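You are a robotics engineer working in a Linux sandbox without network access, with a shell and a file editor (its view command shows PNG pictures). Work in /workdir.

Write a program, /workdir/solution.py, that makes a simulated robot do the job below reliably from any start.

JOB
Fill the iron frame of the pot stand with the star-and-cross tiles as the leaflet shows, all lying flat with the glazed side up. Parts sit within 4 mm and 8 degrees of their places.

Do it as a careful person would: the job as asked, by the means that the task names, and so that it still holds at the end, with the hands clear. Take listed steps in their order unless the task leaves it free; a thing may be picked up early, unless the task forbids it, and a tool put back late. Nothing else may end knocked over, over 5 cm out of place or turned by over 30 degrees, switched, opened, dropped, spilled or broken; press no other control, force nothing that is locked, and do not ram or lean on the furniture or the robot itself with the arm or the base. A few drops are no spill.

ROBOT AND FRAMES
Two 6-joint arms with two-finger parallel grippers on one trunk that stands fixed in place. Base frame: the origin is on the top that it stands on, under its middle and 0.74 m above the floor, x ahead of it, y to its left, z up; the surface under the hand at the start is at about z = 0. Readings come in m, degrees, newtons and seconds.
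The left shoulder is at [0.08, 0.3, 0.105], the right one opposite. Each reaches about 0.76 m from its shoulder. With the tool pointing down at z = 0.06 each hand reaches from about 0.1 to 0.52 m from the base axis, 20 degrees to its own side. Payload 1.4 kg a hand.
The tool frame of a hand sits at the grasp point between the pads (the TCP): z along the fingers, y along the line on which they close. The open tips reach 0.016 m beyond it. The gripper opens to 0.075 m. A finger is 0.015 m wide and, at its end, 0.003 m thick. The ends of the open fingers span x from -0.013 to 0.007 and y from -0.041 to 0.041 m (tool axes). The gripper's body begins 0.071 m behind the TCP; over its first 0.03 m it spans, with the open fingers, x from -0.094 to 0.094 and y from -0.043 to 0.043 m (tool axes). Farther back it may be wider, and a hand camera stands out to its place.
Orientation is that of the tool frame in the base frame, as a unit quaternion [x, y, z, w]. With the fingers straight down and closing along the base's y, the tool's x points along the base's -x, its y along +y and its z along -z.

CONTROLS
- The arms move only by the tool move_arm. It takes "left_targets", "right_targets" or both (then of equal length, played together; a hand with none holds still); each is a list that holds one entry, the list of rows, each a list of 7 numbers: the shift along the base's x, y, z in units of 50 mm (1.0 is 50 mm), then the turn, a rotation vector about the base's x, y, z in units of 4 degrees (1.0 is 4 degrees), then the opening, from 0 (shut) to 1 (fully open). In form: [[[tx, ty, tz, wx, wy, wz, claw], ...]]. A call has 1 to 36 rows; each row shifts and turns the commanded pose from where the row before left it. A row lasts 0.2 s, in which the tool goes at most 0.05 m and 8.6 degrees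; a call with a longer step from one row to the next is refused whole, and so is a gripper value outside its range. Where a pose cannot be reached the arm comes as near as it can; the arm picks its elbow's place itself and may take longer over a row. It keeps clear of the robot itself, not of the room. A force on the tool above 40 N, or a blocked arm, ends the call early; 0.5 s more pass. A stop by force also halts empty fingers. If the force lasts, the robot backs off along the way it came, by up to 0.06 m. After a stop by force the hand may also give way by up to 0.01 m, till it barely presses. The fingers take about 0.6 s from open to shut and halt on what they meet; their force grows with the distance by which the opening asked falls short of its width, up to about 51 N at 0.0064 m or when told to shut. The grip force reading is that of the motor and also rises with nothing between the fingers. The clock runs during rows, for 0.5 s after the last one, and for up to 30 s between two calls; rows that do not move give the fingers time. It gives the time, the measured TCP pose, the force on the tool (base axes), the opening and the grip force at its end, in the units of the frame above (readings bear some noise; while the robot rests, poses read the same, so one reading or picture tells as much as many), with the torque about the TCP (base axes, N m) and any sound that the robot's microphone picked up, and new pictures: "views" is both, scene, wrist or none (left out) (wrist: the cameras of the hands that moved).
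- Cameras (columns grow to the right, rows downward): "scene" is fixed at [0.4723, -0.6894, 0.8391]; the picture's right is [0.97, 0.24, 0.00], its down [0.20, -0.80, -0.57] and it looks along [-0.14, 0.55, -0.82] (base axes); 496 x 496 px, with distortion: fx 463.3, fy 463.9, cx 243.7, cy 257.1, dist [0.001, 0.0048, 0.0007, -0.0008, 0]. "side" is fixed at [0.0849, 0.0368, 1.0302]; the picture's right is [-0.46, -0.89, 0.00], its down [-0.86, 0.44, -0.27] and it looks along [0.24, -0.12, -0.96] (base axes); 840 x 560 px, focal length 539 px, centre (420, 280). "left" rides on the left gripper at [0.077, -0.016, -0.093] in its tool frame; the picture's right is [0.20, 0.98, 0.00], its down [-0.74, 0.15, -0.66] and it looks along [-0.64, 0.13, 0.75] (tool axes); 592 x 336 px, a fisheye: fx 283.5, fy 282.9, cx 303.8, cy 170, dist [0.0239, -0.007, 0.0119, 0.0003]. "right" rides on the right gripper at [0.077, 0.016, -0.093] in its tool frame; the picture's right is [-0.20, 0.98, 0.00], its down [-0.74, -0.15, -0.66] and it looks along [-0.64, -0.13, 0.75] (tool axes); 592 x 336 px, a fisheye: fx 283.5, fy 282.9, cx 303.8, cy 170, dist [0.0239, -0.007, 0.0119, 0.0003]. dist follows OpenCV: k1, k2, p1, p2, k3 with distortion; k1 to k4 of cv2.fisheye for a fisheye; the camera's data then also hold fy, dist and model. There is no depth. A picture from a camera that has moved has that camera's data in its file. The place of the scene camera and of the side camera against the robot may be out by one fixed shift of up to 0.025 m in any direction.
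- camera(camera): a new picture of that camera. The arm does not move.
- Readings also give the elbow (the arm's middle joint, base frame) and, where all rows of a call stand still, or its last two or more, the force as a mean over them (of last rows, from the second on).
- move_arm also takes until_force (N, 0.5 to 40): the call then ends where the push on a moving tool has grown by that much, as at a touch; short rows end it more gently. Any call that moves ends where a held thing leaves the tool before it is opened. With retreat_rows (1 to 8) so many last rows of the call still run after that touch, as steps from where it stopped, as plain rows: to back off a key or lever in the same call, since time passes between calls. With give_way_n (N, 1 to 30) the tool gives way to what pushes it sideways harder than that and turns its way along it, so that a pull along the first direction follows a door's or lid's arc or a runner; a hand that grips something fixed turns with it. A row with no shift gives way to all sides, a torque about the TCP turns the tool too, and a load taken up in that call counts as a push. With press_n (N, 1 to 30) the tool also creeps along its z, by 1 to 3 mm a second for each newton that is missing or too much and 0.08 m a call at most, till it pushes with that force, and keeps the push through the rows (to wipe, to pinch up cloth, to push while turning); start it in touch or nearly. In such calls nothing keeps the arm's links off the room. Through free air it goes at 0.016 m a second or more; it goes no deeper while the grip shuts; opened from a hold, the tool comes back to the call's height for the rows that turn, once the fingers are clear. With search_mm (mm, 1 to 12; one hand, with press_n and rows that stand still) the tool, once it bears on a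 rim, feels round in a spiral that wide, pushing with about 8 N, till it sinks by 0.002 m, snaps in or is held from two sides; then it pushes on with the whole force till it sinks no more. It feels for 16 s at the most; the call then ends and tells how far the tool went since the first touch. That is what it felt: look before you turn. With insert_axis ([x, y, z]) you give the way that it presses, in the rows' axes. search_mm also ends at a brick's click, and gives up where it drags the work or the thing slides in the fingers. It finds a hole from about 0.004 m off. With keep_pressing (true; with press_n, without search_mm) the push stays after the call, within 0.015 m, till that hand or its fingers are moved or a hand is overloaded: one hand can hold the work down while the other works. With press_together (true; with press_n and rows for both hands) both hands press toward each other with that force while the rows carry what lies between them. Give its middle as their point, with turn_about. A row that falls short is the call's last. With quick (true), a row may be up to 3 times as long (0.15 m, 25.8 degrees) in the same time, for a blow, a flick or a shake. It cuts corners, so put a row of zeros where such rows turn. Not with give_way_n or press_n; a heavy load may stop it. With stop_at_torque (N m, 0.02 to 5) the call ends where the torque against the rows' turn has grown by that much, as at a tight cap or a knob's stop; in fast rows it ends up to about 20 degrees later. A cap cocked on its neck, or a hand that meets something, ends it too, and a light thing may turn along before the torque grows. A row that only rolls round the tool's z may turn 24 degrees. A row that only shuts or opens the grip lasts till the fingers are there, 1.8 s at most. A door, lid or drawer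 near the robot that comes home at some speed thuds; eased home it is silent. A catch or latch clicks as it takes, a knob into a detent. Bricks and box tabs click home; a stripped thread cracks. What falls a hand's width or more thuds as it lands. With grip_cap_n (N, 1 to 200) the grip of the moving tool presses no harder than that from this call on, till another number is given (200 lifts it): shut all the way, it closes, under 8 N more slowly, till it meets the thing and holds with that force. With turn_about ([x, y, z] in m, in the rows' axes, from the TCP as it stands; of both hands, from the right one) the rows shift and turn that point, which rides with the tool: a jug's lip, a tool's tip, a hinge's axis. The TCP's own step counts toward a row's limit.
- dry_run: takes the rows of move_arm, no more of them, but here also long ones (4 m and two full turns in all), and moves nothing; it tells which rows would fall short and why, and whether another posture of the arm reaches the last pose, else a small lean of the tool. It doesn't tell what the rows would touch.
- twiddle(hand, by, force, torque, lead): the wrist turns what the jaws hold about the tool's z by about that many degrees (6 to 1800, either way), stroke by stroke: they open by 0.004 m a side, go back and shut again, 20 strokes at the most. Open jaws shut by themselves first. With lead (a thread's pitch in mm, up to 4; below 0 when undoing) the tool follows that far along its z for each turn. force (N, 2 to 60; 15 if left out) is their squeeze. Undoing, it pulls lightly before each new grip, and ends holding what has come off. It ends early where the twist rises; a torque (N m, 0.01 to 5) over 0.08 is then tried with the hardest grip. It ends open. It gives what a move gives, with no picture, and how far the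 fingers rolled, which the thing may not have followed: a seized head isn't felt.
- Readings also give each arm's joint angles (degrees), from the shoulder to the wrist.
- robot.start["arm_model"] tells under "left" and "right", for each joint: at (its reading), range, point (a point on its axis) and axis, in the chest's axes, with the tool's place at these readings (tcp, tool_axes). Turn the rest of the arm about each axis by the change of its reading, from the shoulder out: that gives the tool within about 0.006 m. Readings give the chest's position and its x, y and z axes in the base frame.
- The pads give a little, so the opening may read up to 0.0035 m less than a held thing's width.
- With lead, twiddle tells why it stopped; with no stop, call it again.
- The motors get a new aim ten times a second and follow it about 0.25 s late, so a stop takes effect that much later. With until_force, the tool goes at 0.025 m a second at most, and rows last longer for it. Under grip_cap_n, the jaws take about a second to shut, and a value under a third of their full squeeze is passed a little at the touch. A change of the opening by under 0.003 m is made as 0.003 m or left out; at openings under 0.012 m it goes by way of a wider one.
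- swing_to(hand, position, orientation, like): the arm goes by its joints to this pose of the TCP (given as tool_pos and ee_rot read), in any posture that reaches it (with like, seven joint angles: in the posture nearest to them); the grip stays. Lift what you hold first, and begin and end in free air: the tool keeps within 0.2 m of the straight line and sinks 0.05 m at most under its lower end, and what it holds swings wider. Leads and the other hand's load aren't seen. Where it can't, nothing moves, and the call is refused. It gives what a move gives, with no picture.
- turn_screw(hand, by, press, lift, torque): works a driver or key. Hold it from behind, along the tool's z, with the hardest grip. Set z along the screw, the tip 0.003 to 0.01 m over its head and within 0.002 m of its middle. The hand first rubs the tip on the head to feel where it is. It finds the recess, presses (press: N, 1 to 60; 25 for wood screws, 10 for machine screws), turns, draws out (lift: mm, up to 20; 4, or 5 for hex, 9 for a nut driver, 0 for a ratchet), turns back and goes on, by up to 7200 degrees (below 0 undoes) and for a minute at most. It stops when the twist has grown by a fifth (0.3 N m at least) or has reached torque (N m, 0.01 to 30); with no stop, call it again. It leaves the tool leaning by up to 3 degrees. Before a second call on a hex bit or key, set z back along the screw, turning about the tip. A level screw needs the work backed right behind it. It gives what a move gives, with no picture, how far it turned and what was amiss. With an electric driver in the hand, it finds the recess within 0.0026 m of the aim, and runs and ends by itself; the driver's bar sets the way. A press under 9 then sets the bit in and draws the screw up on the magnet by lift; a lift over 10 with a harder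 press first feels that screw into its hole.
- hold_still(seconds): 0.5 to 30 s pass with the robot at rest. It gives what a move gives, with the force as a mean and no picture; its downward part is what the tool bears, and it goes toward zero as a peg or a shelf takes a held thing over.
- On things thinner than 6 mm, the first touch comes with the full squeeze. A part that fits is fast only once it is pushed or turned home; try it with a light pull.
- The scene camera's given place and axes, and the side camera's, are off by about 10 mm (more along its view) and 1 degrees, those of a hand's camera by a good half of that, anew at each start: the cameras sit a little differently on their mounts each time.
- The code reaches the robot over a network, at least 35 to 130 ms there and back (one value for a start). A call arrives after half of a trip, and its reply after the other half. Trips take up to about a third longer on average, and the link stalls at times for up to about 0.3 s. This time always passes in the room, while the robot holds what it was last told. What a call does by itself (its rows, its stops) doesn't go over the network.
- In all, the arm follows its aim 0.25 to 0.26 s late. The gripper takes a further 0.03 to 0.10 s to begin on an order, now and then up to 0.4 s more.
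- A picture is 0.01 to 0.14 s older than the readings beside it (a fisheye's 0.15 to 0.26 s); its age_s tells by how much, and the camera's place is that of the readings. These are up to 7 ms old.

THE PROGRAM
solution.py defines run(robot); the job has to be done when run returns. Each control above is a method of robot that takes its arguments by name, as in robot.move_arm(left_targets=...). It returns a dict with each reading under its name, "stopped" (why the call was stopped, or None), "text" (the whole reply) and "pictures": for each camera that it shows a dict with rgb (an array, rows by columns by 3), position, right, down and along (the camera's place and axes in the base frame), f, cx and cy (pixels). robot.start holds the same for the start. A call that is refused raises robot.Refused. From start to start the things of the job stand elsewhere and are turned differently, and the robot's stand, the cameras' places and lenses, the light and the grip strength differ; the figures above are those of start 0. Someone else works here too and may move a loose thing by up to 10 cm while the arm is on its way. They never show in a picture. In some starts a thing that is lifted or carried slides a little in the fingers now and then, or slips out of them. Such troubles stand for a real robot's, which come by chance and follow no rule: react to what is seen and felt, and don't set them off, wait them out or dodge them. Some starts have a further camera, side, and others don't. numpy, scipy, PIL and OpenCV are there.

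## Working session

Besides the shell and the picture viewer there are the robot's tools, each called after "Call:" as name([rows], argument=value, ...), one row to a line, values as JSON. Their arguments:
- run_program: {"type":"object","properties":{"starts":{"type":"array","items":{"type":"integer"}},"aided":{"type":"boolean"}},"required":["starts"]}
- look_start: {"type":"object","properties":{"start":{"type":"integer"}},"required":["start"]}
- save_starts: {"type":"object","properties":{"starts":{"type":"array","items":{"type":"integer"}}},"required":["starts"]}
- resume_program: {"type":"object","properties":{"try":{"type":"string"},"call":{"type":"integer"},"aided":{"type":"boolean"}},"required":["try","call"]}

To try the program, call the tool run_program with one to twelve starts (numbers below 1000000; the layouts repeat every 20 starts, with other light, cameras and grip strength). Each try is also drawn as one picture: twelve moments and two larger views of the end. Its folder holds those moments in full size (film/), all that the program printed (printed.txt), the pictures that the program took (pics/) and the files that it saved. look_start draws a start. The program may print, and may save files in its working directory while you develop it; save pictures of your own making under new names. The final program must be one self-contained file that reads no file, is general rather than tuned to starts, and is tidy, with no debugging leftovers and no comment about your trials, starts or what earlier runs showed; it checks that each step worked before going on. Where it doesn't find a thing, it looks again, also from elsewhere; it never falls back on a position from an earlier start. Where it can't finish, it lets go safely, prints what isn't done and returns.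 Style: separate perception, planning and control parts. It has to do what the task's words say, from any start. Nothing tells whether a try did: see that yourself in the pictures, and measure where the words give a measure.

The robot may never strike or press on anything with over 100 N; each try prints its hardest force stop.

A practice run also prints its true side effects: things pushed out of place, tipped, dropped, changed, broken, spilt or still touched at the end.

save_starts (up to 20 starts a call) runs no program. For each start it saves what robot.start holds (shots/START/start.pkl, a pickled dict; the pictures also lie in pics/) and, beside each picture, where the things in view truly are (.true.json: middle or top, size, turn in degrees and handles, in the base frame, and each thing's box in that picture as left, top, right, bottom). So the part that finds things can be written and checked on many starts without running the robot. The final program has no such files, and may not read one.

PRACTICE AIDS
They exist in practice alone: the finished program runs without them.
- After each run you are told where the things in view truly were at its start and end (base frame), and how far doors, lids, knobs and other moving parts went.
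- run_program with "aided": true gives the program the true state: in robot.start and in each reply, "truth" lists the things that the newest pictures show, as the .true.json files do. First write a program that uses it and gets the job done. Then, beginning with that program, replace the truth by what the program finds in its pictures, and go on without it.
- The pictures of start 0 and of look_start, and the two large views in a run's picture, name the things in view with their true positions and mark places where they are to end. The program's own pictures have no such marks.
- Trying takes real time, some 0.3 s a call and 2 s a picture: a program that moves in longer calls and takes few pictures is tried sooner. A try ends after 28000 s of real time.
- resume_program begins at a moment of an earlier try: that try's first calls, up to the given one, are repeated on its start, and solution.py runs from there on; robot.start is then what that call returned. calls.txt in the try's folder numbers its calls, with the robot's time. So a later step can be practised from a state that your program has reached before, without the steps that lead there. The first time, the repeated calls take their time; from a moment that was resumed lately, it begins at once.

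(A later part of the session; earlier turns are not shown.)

```bash
cd /workdir && cat src/2_scene.py
```

```text
def likeness(sort, colours):
    """Correlation of fitted colours of ground, petal and eye with those of a sort of tile."""
    a, b = (c - c.mean(0) for c in (np.array(SORTS[sort][1], float), colours[:3]))
    return (a * b).sum() / (norm(a) * max(norm(b), 0.2 * norm(a)))


def painted_like(sort, colours):
    hues = [c[:2].mean(0) - c[:2].mean() for c in (np.array(SORTS[sort][1], float), colours)]
    return likeness(sort, colours) > 0.75 and hues[0] @ hues[1] > 0.5 * norm(hues[0]) * norm(hues[1])


def mistaken(view, sort, sighting):
    """Whether a sighting is of another sort that fits the same pattern: the other star, or half the cross."""
    if SORTS[sort][0] == 'edge':
        rest = fit_tile(view, shape_of(sort), sighting.T @ level(yaw=np.pi), spread(*[1] * 6), (0.9 * MM, 0))
        return rest is not None and rest.quality > 0.73
    return SORTS[sort][0] == 'star' and likeness(sort, sighting.colours) < 0


def overlap(sort_a, A, sort_b, B):
    """The share of tile a's face that lies over tile b's."""
    points = apply(inv(B) @ A, shape_of(sort_a).face)
    return (depth_in(shape_of(sort_b).outline, points[:, :2]) > 0).mean()


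def gap_between(a, A, b, B):
    """The least distance between two shapes' outlines; negative where they overlap."""
    return -max(depth_in(b.outline, apply(inv(B) @ A, a.border)[:, :2]).max(),
                depth_in(a.outline, apply(inv(A) @ B, b.border)[:, :2]).max())


def track_tile(view, sort, expected, radius, sigma, least_quality=0.72):
    """Finds a tile again near its expected pose."""
    shape = shape_of(sort)
    start = expected
    if radius:
        plan = Plan(view, expected @ level(*shape.middle), shape.radius + radius + 5 * MM, MM)
        start = plan.peaks(sort, np.radians([-12, -6, 0, 6, 12]), 1, 0.4, radius)[0][1]
    found = fit_tile(view, shape, start, sigma)
    return found if found and found.quality > least_quality else None


def track_laid(view, sort, expected, search):
    """Finds a tile among its neighbours, which blur its borders: close to its pose a poor fit will do."""
    shape, sigma = shape_of(sort), spread(4, 4, 6, 4, 4, 5)
    found = track_tile(view, sort, expected, 0, sigma, 0.55)
    if found and found.quality < 0.72 and not lies_at(shape, inv(expected) @ found.T, np.eye(4), 1.5):
        found = None
    if search and not (found and found.quality > 0.8):
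        other = track_tile(view, sort, expected, 12 * MM, sigma)
        found = max(filter(None, (found, other)), key=lambda sighting: sighting.quality, default=None)
    return found


def yaws_of(shape):
    return np.arange(0, 360 / SYMMETRY[shape.name], 7.5 if shape.name == 'star' else 15) * DEG


def confirm_tile(view, sort, T):
    """The sighting of a tile near a rough pose, if the picture clearly shows one there."""
    found = fit_tile(view, shape_of(sort), T, spread(10, 10, 15, 8, 8, 8))
    if not (found and found.quality > 0.85 and found.seen > 0.7 and painted_like(sort, found.colours)):
        return None
    if SORTS[sort][0] == 'edge' and view.share_seen(found.T @ level(yaw=np.pi), shape_of(sort).face) < 0.4:
        return None
    return None if mistaken(view, sort, found) else found


def ground_plan(view):
    centre = view.camera[:3, 3] + 0.1 * view.camera[:3, 2]
    return Plan(view, level(*centre[:2], LAID_TOP), 0.24, 1.5 * MM)


def detect_tiles(view):
    """All tiles that lie about level and show their glazed face, as (sort, sighting)."""
    plan, found = ground_plan(view), []
    for sort in reversed(SORTS):
        shape = shape_of(sort)
        for score, T in plan.peaks(sort, yaws_of(shape), 7):
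            likely = score > (0.35 if shape.name == 'star' else 0.6)
            if likely and not any(overlap(sort, T, s, f.T) > 0.6 for s, f in found):
                sighting = confirm_tile(view, sort, T)
                if sighting:
                    found.append((sort, sighting))
    return found


def detect_leaning(view, sort, known):
    """Tiles of a sort that lie askew or on top of others, apart from the known (sort, pose)."""
    shape, found = shape_of(sort), []
    slopes = [np.eye(3)] + [turn(2, heading) @ turn(0, tilt * DEG) for tilt, count in ((20, 6), (38, 10))
                            for heading in np.arange(count) * 2 * np.pi / count]
    peaks = [T for _, T in ground_plan(view).peaks(sort, yaws_of(shape), 14, hue_weight=1.0)]
    for T in [T for T in peaks if not any(overlap(sort, T, s, B) > 0.7 for s, B in known)][:3]:
        ray = apply(T, shape.middle) - view.camera[:3, 3]
        middle = apply(T, shape.middle) + ray * 8 * MM / ray[2]
        guesses = [Plan(view, pose(R, middle), shape.radius + 25 * MM, 1.5 * MM)
                   .peaks(sort, yaws_of(shape), 1, radius=20 * MM)[0] for R in slopes]
        sightings = (confirm_tile(view, sort, T) for _, T in sorted(guesses, key=lambda g: -g[0])[:3])
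        found += [(sort, sighting) for sighting in itertools.islice(filter(None, sightings), 1)]
    return found


def frame_border(view, guesses, count, trim):
    """For guesses (x, y, yaw): points on the frame's outer silhouette, and its outward normals."""
    sides = turn(2, guesses[:, 2:] + np.arange(4) * np.pi / 2)
    outward, along = sides[:, :, None, :, 0], sides[:, :, None, :, 1]
    centre = at_height(guesses[:, None, None, :2])
    faces_away = ((view.camera[:3, 3] - centre) * outward).sum(-1, keepdims=True) < FRAME_OUTER
    steps = np.linspace(-1, 1, count)[:, None] * (FRAME_OUTER - trim)
    return centre + FRAME_OUTER * outward + steps * along + np.where(faces_away, FRAME_RIM, FRAME_FOOT) * (0, 0, 1), outward


def border_steps(view, points, outward, gap):
    """How clearly the frame meets the table at each point (0 to 1), and whether it is in sight.

    The frame is black, or grey in glare; the table is both brighter and warmer.
    """
    inner, outer = (view.pixels(np.eye(4), points + side * gap * outward).reshape(len(points), -1, 2)
                    for side in (-1, 1))
    brighter, warmer = (np.clip((sample(image, outer) - sample(image, inner))
                                / max(10, 0.55 * np.percentile(image[::8, ::8], 85)), -0.3, 1)
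                        for image in (view.grey, view.warmth))
    step = np.maximum(0, 0.45 * brighter + 0.55 * warmer)
    sight = sample(view.clear, inner) * sample(view.clear, outer)
    return step.reshape(points.shape[:-1]), sight.reshape(points.shape[:-1])


def side_candidates(view, border, outward):
    """For each of the frame's sides its best two lines, as (score, offsets from the expected one)."""
    shifts = np.arange(-36, 37)
    step, sight = border_steps(view, border + shifts[:, None, None, None] * MM * outward, outward, 1.5 * MM)
    count = border.shape[1]
    lines = grid(np.arange(-26, 27), np.arange(-9, 10)).reshape(-1, 2) @ [np.ones(count), np.linspace(-1, 1, count)]
    cells = np.round(lines).astype(int) - shifts[0], slice(None), np.arange(count)
    scores = ((step - 0.2) * sight)[cells].sum(1) - 0.08 * np.abs(lines).mean(1)[:, None]
    candidates = []
    for side, score in enumerate(scores.T):
        best = score.argmax()
        weights = sight[cells[0][best], side, cells[2]] + 1e-3
        other = np.where(np.abs(lines - lines[best]) @ weights > 5 * weights.sum(), score, -np.inf).argmax()
        found = [(score[k], lines[k] * MM) for k in (best, other) if score[k] > max(1.5, 0.25 * score[best])]
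        candidates.append(found + [(0, np.full(count, np.nan))])
    return candidates


def fit_frame(view, T, laid, border, outward, offsets):
    """Fits the frame's pose to one line for each side, then to the edges close by."""
    found = border + np.nan_to_num(offsets)[..., None] * outward
    used = ((sample(view.clear, view.pixels(np.eye(4), found)) > 0.99) & np.isfinite(offsets)).ravel()
    if used.sum() < 25:
        return None
    back = MM * outward[..., [1, 0, 2]] * (1, -1, 0)
    points, ahead = (apply(inv(T), p.reshape(-1, 3)) for p in (border, border + back))
    hits, normals = edge_normals(view, np.eye(4), found.reshape(-1, 3), (found + back).reshape(-1, 3))
    sigma = spread(12, 12, 6, 2.5, 2.5, 4)
    T = fit_edges(view, T, T, sigma, points[used], hits[used], normals[used], 24)[0]
    eye = (inv(T) @ view.camera)[:3, 3]
    faces_away = np.repeat([(eye @ turn(2, k * np.pi / 2))[0] < FRAME_OUTER for k in range(4)], border.shape[1])
    points[:, 2] = ahead[:, 2] = np.where(faces_away, FRAME_RIM, FRAME_FOOT)
    behind = points + (eye - points) * (LAID_TOP - FRAME_RIM + MM) / (eye[2] - FRAME_RIM)
    bare = np.ones(len(points), bool)
    for tile in laid:
        bare &= ~faces_away | (depth_in(tile.shape.outline, apply(inv(tile.T), behind)[:, :2]) < -1.5 * MM)
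    sides = np.repeat(np.arange(4), border.shape[1])
    image, used = 0.5 * view.grey + 1.5 * view.warmth, bare
    while True:
        T, information, matched, missed, in_sight = fit_dark_border(
            view, image, T, sigma, points[used], ahead[used], (5, 3, 2, 2))
        if matched.sum() >= max(30, 0.65 * in_sight.sum()) and missed.sum() <= 0.12 * in_sight.sum():
            break
        # One side may have a tray behind it and show no clear edge.
        worst = np.bincount(sides[used], 1.0 * in_sight - 2 * matched, 4).argmax()
        if used is not bare or np.delete(np.bincount(sides[used], matched, 4), worst).min() < 10:
            return None
        used = bare & (sides != worst)
    step, sight = border_steps(view, apply(T, points[bare])[None], outward[sides[bare], 0], 1.5 * MM)
    return Sighting(T, information, ((step * sight).sum() - missed.sum()) / sight.sum(), sight.sum() / len(bare))


def track_frame(view, expected, laid=()):
    """Finds the frame's sides near where they are expected, and the pose that explains them best."""
    guess = np.r_[expected[:2, 3], yaw_of(expected)]
    border, outward = (a[0] for a in frame_border(view, guess[None], 40, 3 * MM))
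    choices = sorted(itertools.product(*side_candidates(view, border, outward)),
                     key=lambda lines: -sum(score for score, _ in lines))
    fits = []
    for lines in choices[:8]:
        found = fit_frame(view, levelled(expected, 0), laid, border, outward, np.array([line for _, line in lines]))
        if found and found.quality > 0.4:
            fits.append(found)
            if found.quality > 0.85:
                break
    return max(fits, key=lambda found: found.quality, default=None)


def detect_frame(view, facing, laid):
    """Searches the whole view for the frame; of its four like turns, takes the one nearest `facing`."""
    centre = view.camera[:3, 3] + 0.15 * view.camera[:3, 2]
    shifts = grid(*[np.arange(-20, 21) * 8 * MM] * 2).reshape(-1, 2) + centre[:2]
    best = []
    for yaw in np.arange(-45, 45, 7.5) * DEG:
        guesses = at_height(shifts, yaw)
        step, sight = border_steps(view, *frame_border(view, guesses, 10, 12 * MM), 7 * MM)
        scores = ((step - 0.3) * sight).mean((1, 2))
        best.append((scores.max(), *guesses[scores.argmax()]))
    for _, x, y, yaw in sorted(best, reverse=True)[:2]:
        found = track_frame(view, level(x, y, 0, facing + wrap(yaw - facing, np.pi / 2)), laid)
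        if found and found.seen > 0.45 and abs(found.T[2, 3]) < 25 * MM and tilt_of(found.T) < 12 * DEG:
            return found
    return None


# =============================================================================
# Perception: where everything is
# =============================================================================

SURE, JOSTLED, TOUCHED = 0.6 * MM, 1.5 * MM, 4 * MM


def scatter(sighting, view, radius):
    """Covariance of a sighting: its picture's noise, and what the thing's model may be off."""
    C = inv(sighting.information + np.eye(6)) + np.diag(np.r_[[0.12 * MM] * 3, [0.3 * MM / radius] * 3] ** 2)
    ray = (inv(sighting.T) @ view.camera)[:3, 3]
    C[:3, :3] += np.outer(ray, ray) * (0.2 * MM / radius / max(sighting.seen, 0.5) ** 1.5) ** 2
    return C


class Tile:
    """A tile lying about (T in the base frame) or laid at a place (T in the iron frame's own)."""

    def __init__(self, sort, T, on_tray):
        self.sort, self.shape, self.T = sort, shape_of(sort), T
        self.on_tray = on_tray
        self.place = None
        self.flat = True
        self.doubt = SURE       # how far a laid tile may be from T
        self.corrections = 0


def misplacement(shape, T, place):
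    """How a tile lies against a place: the shift of its middle and its turn."""
    shift = apply(T, shape.middle) - apply(place, shape.middle)
    return shift, wrap(yaw_of(T) - yaw_of(place), 2 * np.pi / SYMMETRY[shape.name])


def lies_at(shape, T, place, slack=1.0):
    shift, angle = misplacement(shape, T, place)
    return norm(shift) < slack * 2.8 * MM and max(abs(angle), tilt_of(T)) < slack * 4.5 * DEG


class Scene:
    """The poses of the frame and the tiles, as last seen from a hand."""

    def __init__(self):
        self.frame = None
        self.tiles = []
        self.failed_grasps = []
        self.far_side = 0.0

    def pose_of(self, tile):
        return tile.T if tile.place is None else self.frame @ tile.T

    def middle_of(self, tile):
        return apply(self.pose_of(tile), tile.shape.middle)

    def laid(self):
        return [tile for tile in self.tiles if tile.place is not None]

    def loose(self, sort=None):
        return [tile for tile in self.tiles if tile.place is None and sort in (None, tile.sort)]

    def open_places(self, sort):
        return [place for place in LEAFLET[sort] if not any(tile.place is place for tile in self.tiles)]

    def lacks(self, sort):
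        return len(self.loose(sort)) < len(self.open_places(sort))

    def around(self, shape, T):
        """The laid tiles next to a shape at pose T in the frame, with their gaps to it, nearest first."""
        gaps = [(gap_between(shape, T, tile.shape, tile.T), tile) for tile in self.laid()]
        return sorted((pair for pair in gaps if pair[0] < 6 * MM), key=lambda pair: pair[0])

    def disturb(self, shape, T):
        for _, tile in self.around(shape, T):
            tile.doubt = max(tile.doubt, TOUCHED if tile.T is T else JOSTLED)

    def over_frame(self, tile):
        local = apply(inv(self.frame) @ self.pose_of(tile), at_height(tile.shape.outline))
        return np.abs(local[:, :2]).max(1).min() < FRAME_OUTER

    def track_held(self, hand, view):
        """Measures how the held tile sits between the fingers, and hides it in the view."""
        tile, grip = hand.held, hand.grip
        sigma = spread(1.5, 0.4, 1.2, 0.8, 1.5, 0.8)[[1, 0, 2, 4, 3, 5] if grip.crosswise else slice(None)]
        expected = grip.squared(hand.taken)
        found = track_tile(view, tile.sort, hand.tool @ expected, 0, sigma)
        if not found or np.any(np.abs(untwist(inv(hand.tool @ expected) @ found.T)) > spread(4, 4, 4, 4, 4, 4)):
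            found, sigma = self.track_slipped(hand, view, sigma), None
        if found and sigma is None:
            hand.load = hand.taken = inv(hand.tool) @ found.T
        elif found:
            doubt, miss = np.diag(sigma ** 2), untwist(inv(hand.tool @ expected) @ found.T)
            hand.load = expected @ twist(doubt @ inv(doubt + scatter(found, view, tile.shape.radius)) @ miss)
        view.hide(hand.tool @ hand.load, tile.shape.solid)
        return found

    @staticmethod
    def track_slipped(hand, view, sigma):
        """Looks for a held tile that has slid along the fingers or swung about their tips."""
        sigma, sightings = np.where(sigma > spread(*[1] * 6), 4 * sigma, sigma), []
        for swing, radius in ((0, 0), (0, 20 * MM), (-15, 15 * MM), (15, 15 * MM), (-32, 15 * MM), (32, 15 * MM)):
            pivot = level(z=TIP) @ pose(turn(1, swing * DEG)) @ level(z=-TIP)
            found = track_tile(view, hand.held.sort, hand.tool @ pivot @ hand.grip.squared(hand.taken), radius, sigma)
            if found and found.quality > 0.85:
                return found
            sightings += [found] if found else []
        return max(sightings, key=lambda found: found.quality, default=None)

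    def observe(self, hand, focus=None, most_laid=9):
        """Takes a picture and updates what it shows. Returns the things that were recognised."""
        view = hand.view()
        held = self.track_held(hand, view) if hand.held else None
        seen, frame = {}, self.frame
        if frame is not None and norm(frame[:3, 3] - view.camera[:3, 3]) < 0.3:
            found = track_frame(view, frame, self.laid())
            if found:
                seen['frame'], frame = found, found.T

        def distance(tile):
            return -1 if tile is focus else norm(self.middle_of(tile)[:2] - hand.tool[:2, 3])

        for group, count in ((self.laid(), most_laid if seen else 4), (self.loose(), 3)):
            for tile in [t for t in sorted(group, key=distance) if distance(t) < 0.15][:count]:
                T = tile.T if tile.place is None else frame @ tile.T
                if view.share_seen(T, tile.shape.face) < 0.3:
                    continue
                if tile.place is not None and 'frame' in seen:
                    found = track_laid(view, tile.sort, T, tile is focus or tile.doubt > SURE)
                else:
                    found = track_tile(view, tile.sort, T, 22 * MM, spread(4, 4, 6, 4, 4, 5),
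                                       0.72 if tile is focus else 0.85)
                if found and not (tile.place is None and mistaken(view, tile.sort, found)):
                    seen[tile] = found
        self.fuse(hand, view, seen, focus)
        if held:
            seen[hand.held] = held
        return seen

    def belief(self, thing, frame):
        """Where a thing is taken to be before a picture, and how surely."""
        if thing == 'frame':
            return frame, np.zeros(6)
        if thing.place is not None:
            doubt = thing.doubt / MM
            return frame @ levelled(thing.T, LAID_TOP), spread(doubt, doubt, 0.1, 0.1, 0.1, 1.3 * doubt)
        if not thing.flat:
            return thing.T, spread(10, 10, 10, 20, 20, 10)
        if thing.on_tray:
            return levelled(thing.T, TRAY_FLOOR + THICKNESS), spread(15, 15, 0.1, 0.1, 0.1, 10)
        return levelled(thing.T, thing.T[2, 3]), spread(15, 15, 3, 0.1, 0.1, 10)

    def fuse(self, hand, view, seen, focus=None):
        """Finds the hand's true height and tilt from things that lie flat, then updates them."""
        if not seen:
            return
        old_tool, things = hand.tool, list(seen)
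        start = levelled(seen['frame'].T, 0) if 'frame' in seen else self.frame
        noise = [scatter(seen[t], view, FRAME_OUTER if t == 'frame' else t.shape.radius) for t in things]
        doubt = [np.diag(self.belief(t, np.eye(4))[1] ** 2) for t in things]
        stiffness = [inv(a + b) for a, b in zip(noise, doubt)]

        def state(x):
            frame = start @ level(x[3], x[4], 0, x[5]) if start is not None else None
            return hand.true_pose(hand.read, hand.error + x[:3]) @ inv(old_tool), frame

        def misses(x):
            shift, frame = state(x)
            return np.array([untwist(inv(self.belief(t, frame)[0]) @ shift @ seen[t].T) for t in things])

        prior = np.diag(np.r_[np.zeros(3), spread(8, 8, 1, 1, 1, 4)[[0, 1, 5]] ** -2])
        prior[:3, :3] = inv(hand.doubt)
        x = np.zeros(6)
        for sweep in range(6):
            miss, J = jacobian(lambda d: misses(x + d), 6)
            surprise = np.array([m @ S @ m for m, S in zip(miss, stiffness)])
            weight = 1 / (1 + (surprise / (30 * 4 ** max(0, 3 - sweep))) ** 2)
            H = prior + sum(w * j.T @ S @ j for w, j, S in zip(weight, J, stiffness))
            pull = prior @ x + sum(w * j.T @ S @ m for w, j, S, m in zip(weight, J, stiffness, miss))
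            x -= np.linalg.solve(H, pull)
        shift, frame = state(x)
        for thing, miss, N, D in zip(things, misses(x), noise, doubt):
            if thing == 'frame':
                continue
            leeway = spread(0, 0, 1, 1.5, 1.5, 0) if thing.place is None else spread(0, 0, 0.5, 0.7, 0.7, 0)
            expected = self.belief(thing, frame)[0]
            if miss[2:5] @ inv((np.diag(leeway ** 2) + N + D)[2:5, 2:5]) @ miss[2:5] < 14:
                T = expected @ twist(D @ inv(N + D) @ miss)
                thing.flat = thing.flat or thing.place is not None
            elif seen[thing].quality > (0.72 if thing is focus else 0.88 if seen[thing].seen > 0.7 else 1):
                T = expected @ twist(miss)
                thing.flat = thing.on_tray = False
            else:
                continue
            thing.T = T if thing.place is None else inv(frame) @ T
            thing.doubt = max(SURE, np.sqrt((D - D @ inv(N + D) @ D)[:2, :2].trace() / 2))
        self.frame = frame
        if 'frame' in seen:
            reach = FRAME_OUTER * np.abs(frame[0, :2]).sum()
            self.far_side = self.far_side or frame[0, 3] + reach
        hand.error, hand.doubt = hand.error + x[:3], inv(H)[:3, :3]
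        view.camera = shift @ view.camera

    def discover(self, hand, on_trays=False, wanted=None):
        """Takes a picture and searches all of it for the frame and for tiles not known yet."""
        view = hand.view()
        if hand.held:
            self.track_held(hand, view)
        for _ in range(2 if hand.doubt[1, 1] > (1.5 * DEG) ** 2 else 1):
            seen = {}
            found = detect_frame(view, 0 if self.frame is None else yaw_of(self.frame), self.laid())
            if found:
                seen['frame'], self.frame = found, levelled(found.T, 0)
            self.register(detect_tiles(view), on_trays, seen)
            self.fuse(hand, view, seen)
        if wanted and 'frame' in seen:
            for place in self.open_places(wanted):
                found = track_laid(view, wanted, self.frame @ place, False)
                if found and found.seen > 0.7 and found.quality > 0.65 and painted_like(wanted, found.colours):
                    self.register([(wanted, found)], False, seen)
        if wanted and self.lacks(wanted):
            known = [(tile.sort, self.pose_of(tile)) for tile in self.tiles if tile.sort == wanted]
            self.register(detect_leaning(view, wanted, known), False, seen)
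        if 'frame' in seen:
            self.adopt()
        return seen

    def register(self, detections, on_trays, seen):
        """Matches detections with the known tiles, and adds those that are new."""
        for sort, sighting in detections:
            T, shape = sighting.T, shape_of(sort)
            middle = apply(T, shape.middle)
            if abs(middle[2] - LAID_TOP - 5 * MM) > 30 * MM or tilt_of(T) > 50 * DEG:
                continue
            alike = [t for t in self.tiles if t.sort == sort and norm(self.middle_of(t) - middle)
                     < (12 * MM if t in seen or (t.place is not None and 'frame' in seen) else 35 * MM)]
            tile = min(alike, key=lambda t: norm(self.middle_of(t) - middle), default=None)
            if tile is None:
                tile = Tile(sort, T, on_trays)
                tile.flat = on_trays or tilt_of(T) < 6 * DEG
                self.tiles.append(tile)
            if tile.place is None and tile not in seen:
                tile.T, seen[tile] = T, sighting

    def adopt(self):
        """Counts loose tiles as laid where they lie at a place of their sort."""
        for tile in self.loose():
            local = inv(self.frame) @ tile.T
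            for place in LEAFLET[tile.sort]:
                taken = not any(place is p for p in self.open_places(tile.sort))
                if taken and lies_at(tile.shape, local, place, 4):
                    self.tiles.remove(tile)
                elif lies_at(tile.shape, local, place, 2):
                    tile.place, tile.T, tile.doubt = place, local, TOUCHED

    def free_spots(self, view, radius):
        """Places in the view where the ground is plain and bare within a radius."""
        centre = view.camera[:3, 3] + 0.12 * view.camera[:3, 2]
        steps = np.arange(-100, 101) * 2 * MM
        points = at_height(grid(steps, steps) + centre[:2], TRAY_FLOOR / 2)
        pixels = view.pixels(np.eye(4), points)
        shade = np.log(blur(sample(view.rgb, pixels), 1.0) + 20)
        slope = np.hypot(*np.gradient(shade, axis=(0, 1))).max(-1)
        bare = (slope < 0.03) & (sample(view.clear, pixels) > 0.99)
        bare &= np.abs(apply(inv(self.frame), points)[..., :2]).max(-1) > FRAME_OUTER + 15 * MM
        for tile in self.loose():
            bare &= norm(points[..., :2] - apply(tile.T, tile.shape.middle)[:2], axis=-1) > tile.shape.radius
        room = cv2.distanceTransform(np.pad(bare, 1).astype(np.uint8), cv2.DIST_L2, 5)[1:-1, 1:-1] * 2 * MM
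        points, room = points[::5, ::5], room[::5, ::5]
        return points[room > radius][:, :2], room[room > radius] - radius
```

```bash
cd /workdir && cat src/3_plan.py src/4_hand.py
```

```text
# =============================================================================
# Planning
# =============================================================================

TIP = 16 * MM               # the fingertips lie this far beyond the TCP
BITE = 6.5 * MM             # how far the fingertips reach down a tile's side
SHALLOW_BITE = 4 * MM       # the same, next to the frame's wall
LIFT = 30 * MM              # how high a tile is carried above its resting height
DETOUR = 2.5                # the cost of setting a tile down and gripping it anew
PROBE_DEPTH = 8 * MM        # how far the shut fingers reach down a tile's side to push it
PROBE = np.array([(x, y, z) for z, xs, half in ((16.5, (-6.5, 0, 6.7), 2.6), (8.5, (-13.4, -3, 7.1), 3.9))
                  for x in xs for y in (-half, half)]) * MM
BODY = np.array([[x, y, -0.071] for x in (-0.094, 0.094) for y in (-0.043, 0.043)])


class Chain:
    """Closed-form kinematics of an arm: a turntable, three parallel joints, yaw and roll."""

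    def __init__(self, model, chest):
        used = [i for i, (low, high) in enumerate(model['range']) if high > low]
        points, axes = np.array(model['point'])[used] + chest, np.array(model['axis'])[used]
        R = Rotation.from_matrix(np.array(model['tool_axes']).T).as_matrix()
        tcp = np.array(model['tcp']) + chest
        wrist = points[5] + axes[5] * ((points[4] - points[5]) @ axes[5])
        self.base = np.r_[points[0, :2], points[1, 2]]
        self.shoulder = norm(points[1] - self.base)
        self.links = norm([points[2] - points[1], points[3] - points[2], wrist - points[3]], axis=1)
        self.offset = R.T @ (tcp - wrist)
        q = self.joints(pose(R, tcp))
        across = turn(2, q[0])[:, 1]
        own = [(0, 0, 1), across, across, across, (turn(2, q[0]) @ turn(1, q[1:4].sum()))[:, 0], R[:, 2]]
        sense = np.sign((own * axes).sum(1))[:, None]
        travel = np.radians(model['range'])[used] - np.radians(model['at'])[used, None]
        self.low, self.high = np.sort(q[:, None] + sense * travel).T
        self.low[2] = max(self.low[2], 12 * DEG)

    def tool(self, q):
        pitch = np.cumsum(q[1:4])
        r, z = self.shoulder + np.sin(pitch) @ self.links, np.cos(pitch) @ self.links
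        R = turn(2, q[0]) @ turn(1, pitch[2]) @ turn(0, q[4]) @ turn(2, q[5])
        return pose(R, self.base + (r * np.cos(q[0]), r * np.sin(q[0]), z) + R @ self.offset)

    def joints(self, T):
        """Joint angles for a tool pose or an array of them; out of reach, the elbow is straight."""
        R = T[..., :3, :3]
        x, y, z = np.moveaxis(T[..., :3, 3] - R @ self.offset - self.base, -1, 0)
        heading = np.arctan2(y, x)
        M = turn(2, -heading) @ R
        pitch = np.arctan2(M[..., 0, 2], M[..., 2, 2]) % (2 * np.pi)
        yaw, roll = -np.arcsin(np.clip(M[..., 1, 2], -1, 1)), np.arctan2(M[..., 1, 0], M[..., 1, 1])
        upper, fore, wrist = self.links
        r, z = np.hypot(x, y) - self.shoulder - wrist * np.sin(pitch), z - wrist * np.cos(pitch)
        elbow = np.arccos(np.clip((r * r + z * z - upper ** 2 - fore ** 2) / (2 * upper * fore), -1, 1))
        lift = np.arctan2(r, z) - np.arctan2(fore * np.sin(elbow), upper + fore * np.cos(elbow))
        return np.stack([heading, lift, elbow, pitch - lift - elbow, yaw, roll], -1)

    def margin(self, q):
        return np.minimum(q - self.low, self.high - q).min(-1)

    def path(self, start, end, step, turn_step):
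        """Joint angles on an even way between two sets, with the TCP's height changing linearly."""
        A, B = self.tool(start), self.tool(end)
        length = max(norm(B[:3, 3] - A[:3, 3]), 0.45 * abs(end[0] - start[0]))
        count = int(np.ceil(max(length / step, np.abs(end - start).max() / turn_step, 1)))
        way = []
        for share in np.arange(1, count + 1) / count:
            T = self.tool(start + share * (end - start))
            T[2, 3] = A[2, 3] + share * (B[2, 3] - A[2, 3])
            way.append(self.joints(T))
        return np.array(way)


class Grip:
    """A way to hold a tile: the tool's pose in the tile's frame, and the width held."""

    def __init__(self, x, y, quarters, lean, bite, width, cost):
        self.tool = downward(x, y, -bite, quarters * np.pi / 2, lean) @ level(z=-TIP)
        self.crosswise = quarters % 2 == 1
        self.outward = np.array([0, np.sign(y), 0] if self.crosswise else [np.sign(x), 0, 0])
        self.bite, self.width = bite, width
        self.cost = cost + 2 * abs(lean) + 500 * (BITE - bite)

    def squared(self, load):
        """A tile's pose in the tool frame, with its held sides lying flat on the fingers."""
        return twist(untwist(load @ self.tool) * (1, 0, 1, 0, 1, 0)) @ inv(self.tool)

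    def sweep(self, gap):
        """Points round both fingertips in the tool frame, as they open by a gap on either side."""
        ys = [side * (self.width / 2 + (gap + 4 * MM) * share) for side in (1, -1) for share in (0, 0.5, 1)]
        return at_height(grid(np.array([-10, -4, 2, 7]) * MM, ys).reshape(-1, 2), TIP)

    def fingertips(self, gap, standoff):
        """The same in the tile's frame, as they come down beside it."""
        tips = apply(self.tool, self.sweep(gap))
        return np.r_[tips, tips + standoff * self.outward]


def grips_of(name):
    """Grips across a tile's parallel sides, clear of its inner corners.

    With the tile's bulk on the camera's side of the fingers it stays in sight.
    """
    root, rim = PITCH / 2 * (1 - 0.5 ** 0.5) - JOINT, PITCH / 2 * 0.5 ** 0.5 - JOINT
    narrow, off = root - JOINT, (root + JOINT) / 2
    grips = []
    for bite, lean in itertools.product((BITE, SHALLOW_BITE), np.radians([0, 8, 16, 24, -8, -16])):
        near = root + 9.2 * MM + bite * np.tan(max(lean, 0))
        far = root + 8.8 * MM + bite * np.tan(41 * DEG - lean)
        options = {
            'corner': [(near, off, 0, narrow, 0), (off, near, 1, narrow, 0),
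                       (far, off, 2, narrow, 1.6), (off, far, 3, narrow, 1.6)],
            'edge': [(0, near, 1, 2 * root, 0), (near, off, 0, narrow, 0.3),
                     (-near, off, 2, narrow, 0.3), (0, far, 3, 2 * root, 1)],
            'cross': [(near, 0, 0, 2 * root, 0)],
            'star': [(near + 0.3 * MM, 0, 0, 2 * rim, 0)],
        }[name]
        grips += [Grip(x, y, quarters, lean, bite, width, cost) for x, y, quarters, width, cost in options]
    return grips


GRIPS = {name: grips_of(name) for name in SYMMETRY}


def equivalents(shape):
    count = SYMMETRY[shape.name]
    return np.array([level(yaw=2 * np.pi * k / count) for k in range(count)])


def tool_costs(hand, scene, tools, work_x):
    """The cost of working at each tool pose, at a point that lies work_x ahead of the robot."""
    joints = np.array([hand.chain.joints(hand.read_pose(raised(tools, height))) for height in (0, LIFT + 5 * MM)])
    margin = hand.chain.margin(joints).min(0)
    # Near a joint's limit there is no room to correct, and a nearly straight arm is unsteady.
    strain = 6 * np.maximum(0, 14 * DEG - margin) + 12 * np.maximum(0, 40 * DEG - joints[..., 2].min(0))
    body = tools[..., :3, :3] @ BODY.T + tools[..., :3, 3:]
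    free = (margin > 3.5 * DEG) & (body[..., 2, :].min(-1) > 35 * MM)
    # The leaflet stands right behind the work and leans away from it.
    foot = np.maximum(scene.far_side + 10 * MM, work_x + 45 * MM)
    overhang = (body[..., 0, :] - 0.6 * body[..., 2, :]).max(-1) - foot
    return np.where(free, strain + 100 * np.maximum(0, overhang + 10 * MM), np.inf)


def reach_costs(hand, scene, shape, poses, holds=None):
    """The cost of holding a tile at each pose, indexed by pose, equivalent turn and hold."""
    if holds is None:
        holds = np.array([grip.tool for grip in GRIPS[shape.name]])
    tools = poses[:, None, None] @ equivalents(shape)[:, None] @ holds
    return tool_costs(hand, scene, tools, poses[:, None, None, 0, 3])


def clearance(scene, tile, points):
    """How far points stay from the other tiles, the frame's walls and the table."""
    room = [points[:, 2].min()]
    for other in scene.tiles:
        local = apply(inv(scene.pose_of(other)), points)
        if other is not tile and norm(local[0]) < 0.12:
            room.append(np.maximum(-depth_in(other.shape.outline, local[:, :2]), local[:, 2]).min())
    out = np.abs(apply(inv(scene.frame), points)[:, :2]).max(1)
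    room.append(np.max([out - FRAME_OUTER, FRAME_INNER - out, points[:, 2] - FRAME_RIM], 0).min())
    return min(room)


def finger_room(scene, tile, T, grip, gap=3 * MM, standoff=0.0):
    return clearance(scene, tile, apply(T, grip.fingertips(gap, standoff)))


def approach(scene, tile, T, grip):
    """The widest gap beside the tile, and stand-off from its inner corner, that the fingers have room for."""
    for gap, standoff in np.array([(8, 4), (5, 4), (3, 3), (5, 1.5)]) * MM:
        if finger_room(scene, tile, T, grip, gap, standoff) > 0.8 * MM:
            return gap, standoff
    return 3 * MM, MM


def pick_costs(hand, scene, tile):
    """The cost of picking a tile up, indexed by equivalent turn and grip."""
    grips, T = GRIPS[tile.shape.name], scene.pose_of(tile)
    costs = reach_costs(hand, scene, tile.shape, T[None])[0] + [grip.cost for grip in grips]
    for k, g in np.argwhere(np.isfinite(costs)):
        turned = T @ equivalents(tile.shape)[k]
        room = finger_room(scene, tile, turned, grips[g])
        costs[k, g] += 600 * max(0, 3 * MM - room) + 3000 * max(0, -room)
        costs[k, g] += 1.5 * sum(np.all(np.abs(difference(turned @ grips[g].tool, failed)) < spread(*[12] * 6))
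                                 for failed in scene.failed_grasps)
    return costs


class Move:
    """One hand takes a tile with a grip, either to a place in the frame or to a resting spot."""

    def __init__(self, cost, hand, tile, grip, pick_turn, place, spot=None):
        self.cost, self.hand, self.tile, self.grip = cost, hand, tile, grip
        self.pick_turn, self.place, self.spot = pick_turn, place, spot
        self.attempts = 0


def direct_moves(hand, scene, tile, places):
    """The best way to carry a tile straight to each place; its cost is infinite if there is none."""
    pick = pick_costs(hand, scene, tile)
    totals = pick.min(0) + reach_costs(hand, scene, tile.shape, scene.frame @ np.array(places)).min(1)
    return [Move(total[g], hand, tile, GRIPS[tile.shape.name][g], equivalents(tile.shape)[pick[:, g].argmin()], place)
            for place, total, g in zip(places, totals, totals.argmin(1))]


def best_assignment(hands, scene, sort):
    """Pairs tiles with places so that few need setting down on the way; returns the first move."""
    tiles, places = scene.loose(sort), scene.open_places(sort)
    moves = [[min(options, key=lambda move: move.cost)
              for options in zip(*(direct_moves(hand, scene, tile, places) for hand in hands))] for tile in tiles]

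    def cost(move):
        return min(move.cost, 1.5 * DETOUR) - 4 * DETOUR * scene.over_frame(move.tile)

    count = min(len(tiles), len(places))
    pairings = [[moves[t][p] for t, p in zip(chosen, order)]
                for chosen in itertools.combinations(range(len(tiles)), count)
                for order in itertools.permutations(range(len(places)), count)]
    return min(min(pairings, key=lambda pairing: sum(map(cost, pairing))), key=cost)


def relay_move(hand, hands, scene, tile, place, spots, spare_room):
    """The best way to set a tile down at one of the spots, so that it can be laid from there."""
    shape, grips = tile.shape, GRIPS[tile.shape.name]
    yaws = np.arange(0, 360 / SYMMETRY[shape.name], 15) * DEG
    poses = np.array([level(x, y, LAID_TOP, yaw) @ level(*-shape.middle) for x, y in spots for yaw in yaws])
    if hand.held:
        pick = np.where([[grip is hand.grip for grip in grips]], 0.0, np.inf)
    else:
        pick = pick_costs(hand, scene, tile)
    first = pick.min(0) + reach_costs(hand, scene, shape, poses).min(1)
    second = np.min([(reach_costs(other, scene, shape, poses).min(1) + [grip.cost for grip in grips]
                      + reach_costs(other, scene, shape, (scene.frame @ place)[None])[0].min(0)).min(1)
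                     for other in hands], 0)
    # Where no spot allows that, one nearer the frame still helps.
    second = np.minimum(second, 3 * DETOUR + 10 * norm(poses[:, :2, 3] - scene.frame[:2, 3], axis=1))
    tight = 50 * np.repeat(np.maximum(0, 15 * MM - spare_room), len(yaws))
    total = DETOUR + first + (1.5 * second + tight)[:, None]
    s, g = np.unravel_index(total.argmin(), total.shape)
    return Move(total[s, g], hand, tile, grips[g], equivalents(shape)[pick[:, g].argmin()], place, poses[s])


def easiest_turn(hand, scene, T):
    """Of the turns that map the held tile onto itself, the one easiest to reach at pose T, and its cost."""
    costs = reach_costs(hand, scene, hand.held.shape, T[None], inv(hand.load)[None])[0, :, 0]
    return equivalents(hand.held.shape)[costs.argmin()], costs.min()


def lookouts(hands, scene, shape, T):
    """Hands and tool poses from which to look closely at a tile in the frame, each from another side."""
    T, grips = scene.frame @ levelled(T, LAID_TOP), GRIPS[shape.name]
    costs = np.array([reach_costs(hand, scene, shape, T[None])[0] + [g.cost for g in grips] + 0.7 * h
                      for h, hand in enumerate(hands)])
    tools, chosen = raised(T, LIFT) @ equivalents(shape)[:, None] @ [grip.tool for grip in grips], []
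    for h, k, g in sorted(np.argwhere(np.isfinite(costs)), key=lambda index: costs[tuple(index)]):
        if all(norm(difference(tools[k, g], tool)[3:]) > 40 * DEG for _, tool in chosen):
            chosen.append((hands[h], tools[k, g]))
    return chosen


def home_direction(shape, place):
    """The way in the frame along which a tile is pushed home: outward, making room for the next."""
    return np.zeros(3) if shape.name == 'cross' else np.r_[np.sign(place[:2, 3].round(4)), 0]


def entry_pose(scene, shape, place):
    """The pose near a place at which a tile drops in with the most room, and that room."""
    wish = place[:3, 3] - (3.5 * MM if shape.name in ('corner', 'edge') else 0) * home_direction(shape, place)
    cell = 0.25 * MM
    steps = np.arange(-220, 221) * cell
    taken = (np.abs(grid(steps, steps) + wish[:2]).max(-1) > FRAME_INNER).astype(np.uint8)
    for tile in scene.laid():
        corners = (apply(tile.T, at_height(tile.shape.outline))[:, :2] - wish[:2] - steps[0]) / cell
        cv2.fillPoly(taken, [np.round(corners * 16).astype(np.int32)], 1, shift=4)
    room = (cv2.distanceTransform(1 - taken, cv2.DIST_L2, cv2.DIST_MASK_PRECISE)
            - cv2.distanceTransform(taken, cv2.DIST_L2, cv2.DIST_MASK_PRECISE)) * cell
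    shifts = grid(*[np.arange(-12, 13) * cell] * 2).reshape(-1, 2)
    options = []
    for yaw in np.arange(-2, 2.1, 0.5) * DEG:
        border = shape.border[:, :2] @ turn(2, yaw_of(place) + yaw)[:2, :2].T
        gaps = np.minimum(sample(room, (border + shifts[:, None] - steps[0]) / cell), 4 * MM)
        soft_least = -0.3 * MM * np.log(np.exp(-gaps / (0.3 * MM)).mean(1))
        score = soft_least - 0.15 * norm(shifts, axis=1) - 6 * MM * abs(yaw)
        k = score.argmax()
        options.append((score[k], gaps[k].min(), yaw, k))
    _, least, yaw, k = max(options)
    return level(*(wish[:2] + shifts[k]), LAID_TOP, yaw_of(place) + yaw), least


def release_height(hand, scene, T):
    """The least height over pose T at which the fingers can open clear of the walls and the laid tiles."""
    tips = apply(scene.frame @ T @ inv(hand.load), hand.grip.sweep(5 * MM))
    heights = (height for height in np.arange(0, 14, 0.5) * MM
               if clearance(scene, None, tips + (0, 0, height)) > 1.2 * MM)
    return next(heights, 14 * MM)


def pushing_points(shape):
    """Corners at which a tile can be pushed, each with the way inward: a star's points, else the notches."""
    before, after = (np.roll(shape.outline, k, 0) - shape.outline for k in (1, -1))
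    pointed = after[:, 0] * before[:, 1] > after[:, 1] * before[:, 0]
    halving = before / norm(before, axis=1)[:, None] + after / norm(after, axis=1)[:, None]
    inward = halving / (norm(halving, axis=1) * np.where(pointed, 1, -1))[:, None]
    chosen = pointed == (shape.name == 'star')
    return zip(shape.outline[chosen], inward[chosen])


def touching(shape, corner, inward, footprint):
    """Where a footprint comes to rest that is slid onto a star's point, or into another tile's notch."""
    cell, origin = 0.2 * MM, np.array([-30, -10]) * MM
    axes = np.array([inward, inward[::-1] * (-1, 1)])
    blocked = np.zeros((101, 200), np.uint8)
    for a, b in zip(shape.outline, np.roll(shape.outline, -1, 0)):
        swept = ((np.r_[a - footprint, b - footprint] - corner) @ axes.T - origin) / cell
        cv2.fillConvexPoly(blocked, cv2.convexHull(swept.round().astype(np.int32)), 1)
    stops = blocked.argmax(1)
    row = 50 if shape.name == 'star' else stops.argmax()
    return corner + (origin + cell * np.array([stops[row], row])) @ axes


class Shove:
    """The shut fingers push a laid tile to a goal; their poses are given in the tile's frame."""

    def __init__(self, hand, tile, goal, start, touch):
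        self.hand, self.tile, self.goal, self.start, self.touch = hand, tile, goal, start, touch


def best_shove(hands, scene, tile, away_from=None):
    """A way to push a tile home against the walls, and along them away from a place; or None."""
    shape, home = tile.shape, home_direction(tile.shape, tile.place)
    shift = (2.5 + 0.5 * min(tile.corrections, 3)) * MM * home
    if shape.name == 'edge' and away_from is not None:
        shift -= MM * np.sign(away_from[:3, 3]) * (1 - np.abs(home)) * (1, 1, 0)
    goal = level(*(tile.place[:3, 3] + shift), yaw_of(tile.T) - misplacement(shape, tile.T, tile.place)[1])
    T, options = scene.frame @ levelled(tile.T, LAID_TOP), []
    swings = np.radians([-90, 90] if shape.name == 'star' else [0, -45, 45, -68, 68, -90, 90])
    for (corner, inward), (h, hand) in itertools.product(pushing_points(shape), enumerate(hands)):
        gain = (apply(inv(tile.T) @ goal, at_height(corner))[:2] - corner) @ inward
        point = apply(T, at_height(corner - 5 * MM * inward, -PROBE_DEPTH))
        heading = np.arctan2(*(point - hand.chain.base)[1::-1])
        for swing, lean in itertools.product(swings, np.radians([0, 8, 16, 24])):
            yaw = yaw_of(T) + np.arctan2(*-inward[::-1]) + swing
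            R = turn(2, heading) @ turn(1, -lean) @ downward(0, 0, 0, yaw - heading)[:3, :3]
            cost = tool_costs(hand, scene, pose(R, point) @ level(z=-TIP), point[0])
            if gain > MM and np.isfinite(cost):
                cost += 0.7 * h + 2 * lean + 0.4 * swing ** 2 - 800 * gain
                options.append((cost, hand, corner, inward, pose(T[:3, :3].T @ R) @ level(z=-TIP)))
    for _, hand, corner, inward, tool in sorted(options, key=lambda option: option[0]):
        touch = level(*touching(shape, corner, inward, apply(tool, PROBE)[:, :2]), -PROBE_DEPTH) @ tool
        start = level(*-4.5 * MM * inward) @ touch
        if min(clearance(scene, tile, apply(at, PROBE)) for at in (T @ start, T @ touch)) > 2 * MM:
            return Shove(hand, tile, goal, start, touch)
    return None


# =============================================================================
# Control: one arm
# =============================================================================

ROW_SHIFT, ROW_TURN = 50 * MM, 4 * DEG      # units of move_arm's rows
FULL_OPENING = 75 * MM
EMPTY = 3 * MM              # fingers that close further than this hold nothing
FREE_AIR = 50 * MM          # with its TCP above this the hand touches nothing
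JOINT_JITTER = np.radians([0.2, 0.15, 0.15, 0.08, 0.08, 0.08])
JOINT_SETS = [list(s) for n in range(7) for s in itertools.combinations(range(6), n)]


class Interrupted(Exception):
    """A move ended early: the hand met something, or lost what it held."""


class Hand:
    """An arm with its gripper and camera. Poses given to it are true poses, as seen."""

    def __init__(self, robot, side):
        self.robot, self.side = robot, side
        self.chain = Chain(robot.start['arm_model'][side], np.array(robot.start['chest position']))
        self.mount, self.calibrated = MOUNTS[side], False
        # How far the true tool is off its reading: height, and tilt about the arm's two level axes.
        self.error = np.zeros(3)
        self.doubt = np.diag(spread(0, 0, 5, 3, 3, 0)[2:5] ** 2)
        # How far each joint stays behind its command, going down and going up.
        self.lag = np.outer((-1, 1), np.radians([0.35, 0.8, 0.8, 0.5, 0.45, 0.55]))
        # The tile held, the grip on it, and its pose in the tool frame now and when it was taken.
        self.held = self.grip = self.load = self.taken = None
        self.take(robot.start)
        self.command, self.claw = self.read, self.opening
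        self.last_viewed = self.read

    def take(self, reply):
        self.reply = reply
        self.read = pose(Rotation.from_quat(reply[self.side + '_ee_rot']).as_matrix(),
                         reply[self.side + '_tool_pos'])
        self.q = self.chain.joints(self.read)
        self.opening = reply[self.side + '_gripper_width']

    def true_pose(self, T, error):
        heading = turn(2, self.chain.joints(T)[..., 0])
        tilt = heading @ Rotation.from_rotvec([error[1], error[2], 0]).as_matrix() @ np.swapaxes(heading, -1, -2)
        T = raised(T, error[0])
        T[..., :3, :3] = tilt @ T[..., :3, :3]
        return T

    def read_pose(self, T):
        """The reading that the tool has at true pose T."""
        return self.true_pose(T, -self.error)

    @property
    def tool(self):
        return self.true_pose(self.read, self.error)

    def play(self, way, claw=None, views='none'):
        """Sends joint angles as rows of tool poses."""
        self.claw = self.claw if claw is None else min(claw, FULL_OPENING)
        rows, at = [], self.command
        for q in way:
            goal = self.chain.tool(np.clip(q, self.chain.low + 0.5 * DEG, self.chain.high - 0.5 * DEG))
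            d = difference(at, goal)
            parts = int(max(norm(d[:3]) / (48 * MM), norm(d[3:]) / (8.3 * DEG))) + 1
            rows += [[*(d[:3] / ROW_SHIFT / parts), *(d[3:] / ROW_TURN / parts), self.claw / FULL_OPENING]] * parts
            at = goal
        rows = np.array(rows, float).tolist()
        for first in range(0, len(rows), 36):
            self.take(self.robot.move_arm(**{self.side + '_targets': [rows[first:first + 36]]},
                                          views=views if first + 36 >= len(rows) else 'none'))
            fell_short = any(key.startswith(self.side + ' hand out of reach') for key in self.reply)
            if self.reply['stopped'] or fell_short:
                reason = self.reply['stopped'] or 'the arm fell short'
                self.resume()
                raise Interrupted(reason)
        self.command = at
        if self.held and self.opening < EMPTY:
            raise Interrupted('the fingers are empty')

    def resume(self):
        """After a move that ended early, commands the very pose that the arm is in."""
        self.command = self.read
        try:
            self.take(self.robot.swing_to(
                hand=self.side, position=self.reply[self.side + '_tool_pos'],
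                orientation=self.reply[self.side + '_ee_rot'], like=self.reply[self.side + '_joint angles']))
        except self.robot.Refused:
            pass

    def wait(self, rows, claw=None, views='none'):
        self.play([self.chain.joints(self.command)] * rows, claw, views)

    def travel(self, *poses, claw=None, step=22 * MM):
        """Goes through poses in free air, commanding ahead of each joint by its lag."""
        way, at = [], self.q
        lead = self.chain.joints(self.command) - at
        for T in poses:
            goal = np.clip(self.chain.joints(self.read_pose(T)), self.chain.low, self.chain.high)
            for q in self.chain.path(at, goal, step, 6.5 * DEG):
                lead = np.clip(lead + 4 * (q - at), *self.lag)
                way.append(q + lead)
                at = q
        before = self.q
        self.play(way + way[-1:], claw)
        if self.read[2, 3] < FREE_AIR:
            return
        if np.abs(self.q - at).max() > 3 * DEG:
            self.resume()
            raise Interrupted('the arm did not get where it was sent')
        for sense in (0, 1):
            pulled = (lead == self.lag[sense]) & (np.abs(self.q - before) > DEG)
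            found = np.clip(way[-1] - self.q - self.lag[sense], -0.6 * DEG, 0.6 * DEG)
            self.lag[sense] += 0.3 * pulled * found

    def miss(self, T):
        """How far the work's point (the held tile's foot, or the fingertips) is from tool pose T."""
        work = level(z=TIP)
        if self.held:
            work = self.load @ level(*self.held.shape.middle[:2], -THICKNESS)
        return difference(self.tool @ work, T @ work), work

    def nudge(self, T, tolerance):
        """One correction toward T, by those joints whose move gains more than their jitter loses."""
        miss, work = self.miss(T)
        here = self.chain.tool(self.q) @ work
        _, J = jacobian(lambda d: difference(here, self.chain.tool(self.q + d) @ work), 6)
        J, miss = J / tolerance[:, None], miss / tolerance
        options = []
        for joints in JOINT_SETS:
            d = np.zeros(6)
            d[joints] = np.linalg.lstsq(J[:, joints], miss, rcond=None)[0]
            options.append((norm(miss - J @ d) ** 2 + ((J * JOINT_JITTER)[:, joints] ** 2).sum(), tuple(d)))
        d = np.array(min(options)[1])
        lead = self.chain.joints(self.command) - self.q
        spare = 0.12 * DEG
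        lead = np.where(d > 0, np.clip(lead, self.lag[1] - spare, self.lag[1] + DEG), lead)
        lead = np.where(d < 0, np.clip(lead, self.lag[0] - DEG, self.lag[0] + spare), lead)
        aim = self.q + d + lead
        while norm(difference(self.read, self.chain.tool(aim))[3:]) > 3.4 * DEG:
            aim = self.q + 0.9 * (aim - self.q)
        self.play([aim] * 2)

    def settle(self, T, tolerance, tries=6):
        """Corrects until the readings are within tolerance of T. Returns whether they got there."""
        for _ in range(tries):
            if np.all(np.abs(self.miss(T)[0]) < tolerance):
                return True
            self.nudge(T, tolerance)
        return bool(np.all(np.abs(self.miss(T)[0]) < tolerance))

    def relax(self):
        """Takes the strain off the joints by commanding where they are."""
        self.play([np.clip(self.chain.joints(self.command), *(self.q + 0.6 * self.lag))])

    def view(self):
        """A fresh picture from this hand's camera."""
        self.wait(1, views='wrist')
        d = difference(self.last_viewed, self.read)
        way = min(1.0, 0.15 + norm(d[:3]) / 0.15 + norm(d[3:]) / 1.5)
        self.doubt = self.doubt + np.diag((way * spread(0, 0, 2.5, 0.8, 0.8, 0)[2:5]) ** 2)
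        self.last_viewed = self.read
        view = View(self.reply['pictures'][self.side], self.tool @ self.mount)
        view.hide_fingers(self.tool, self.opening)
        return view
```

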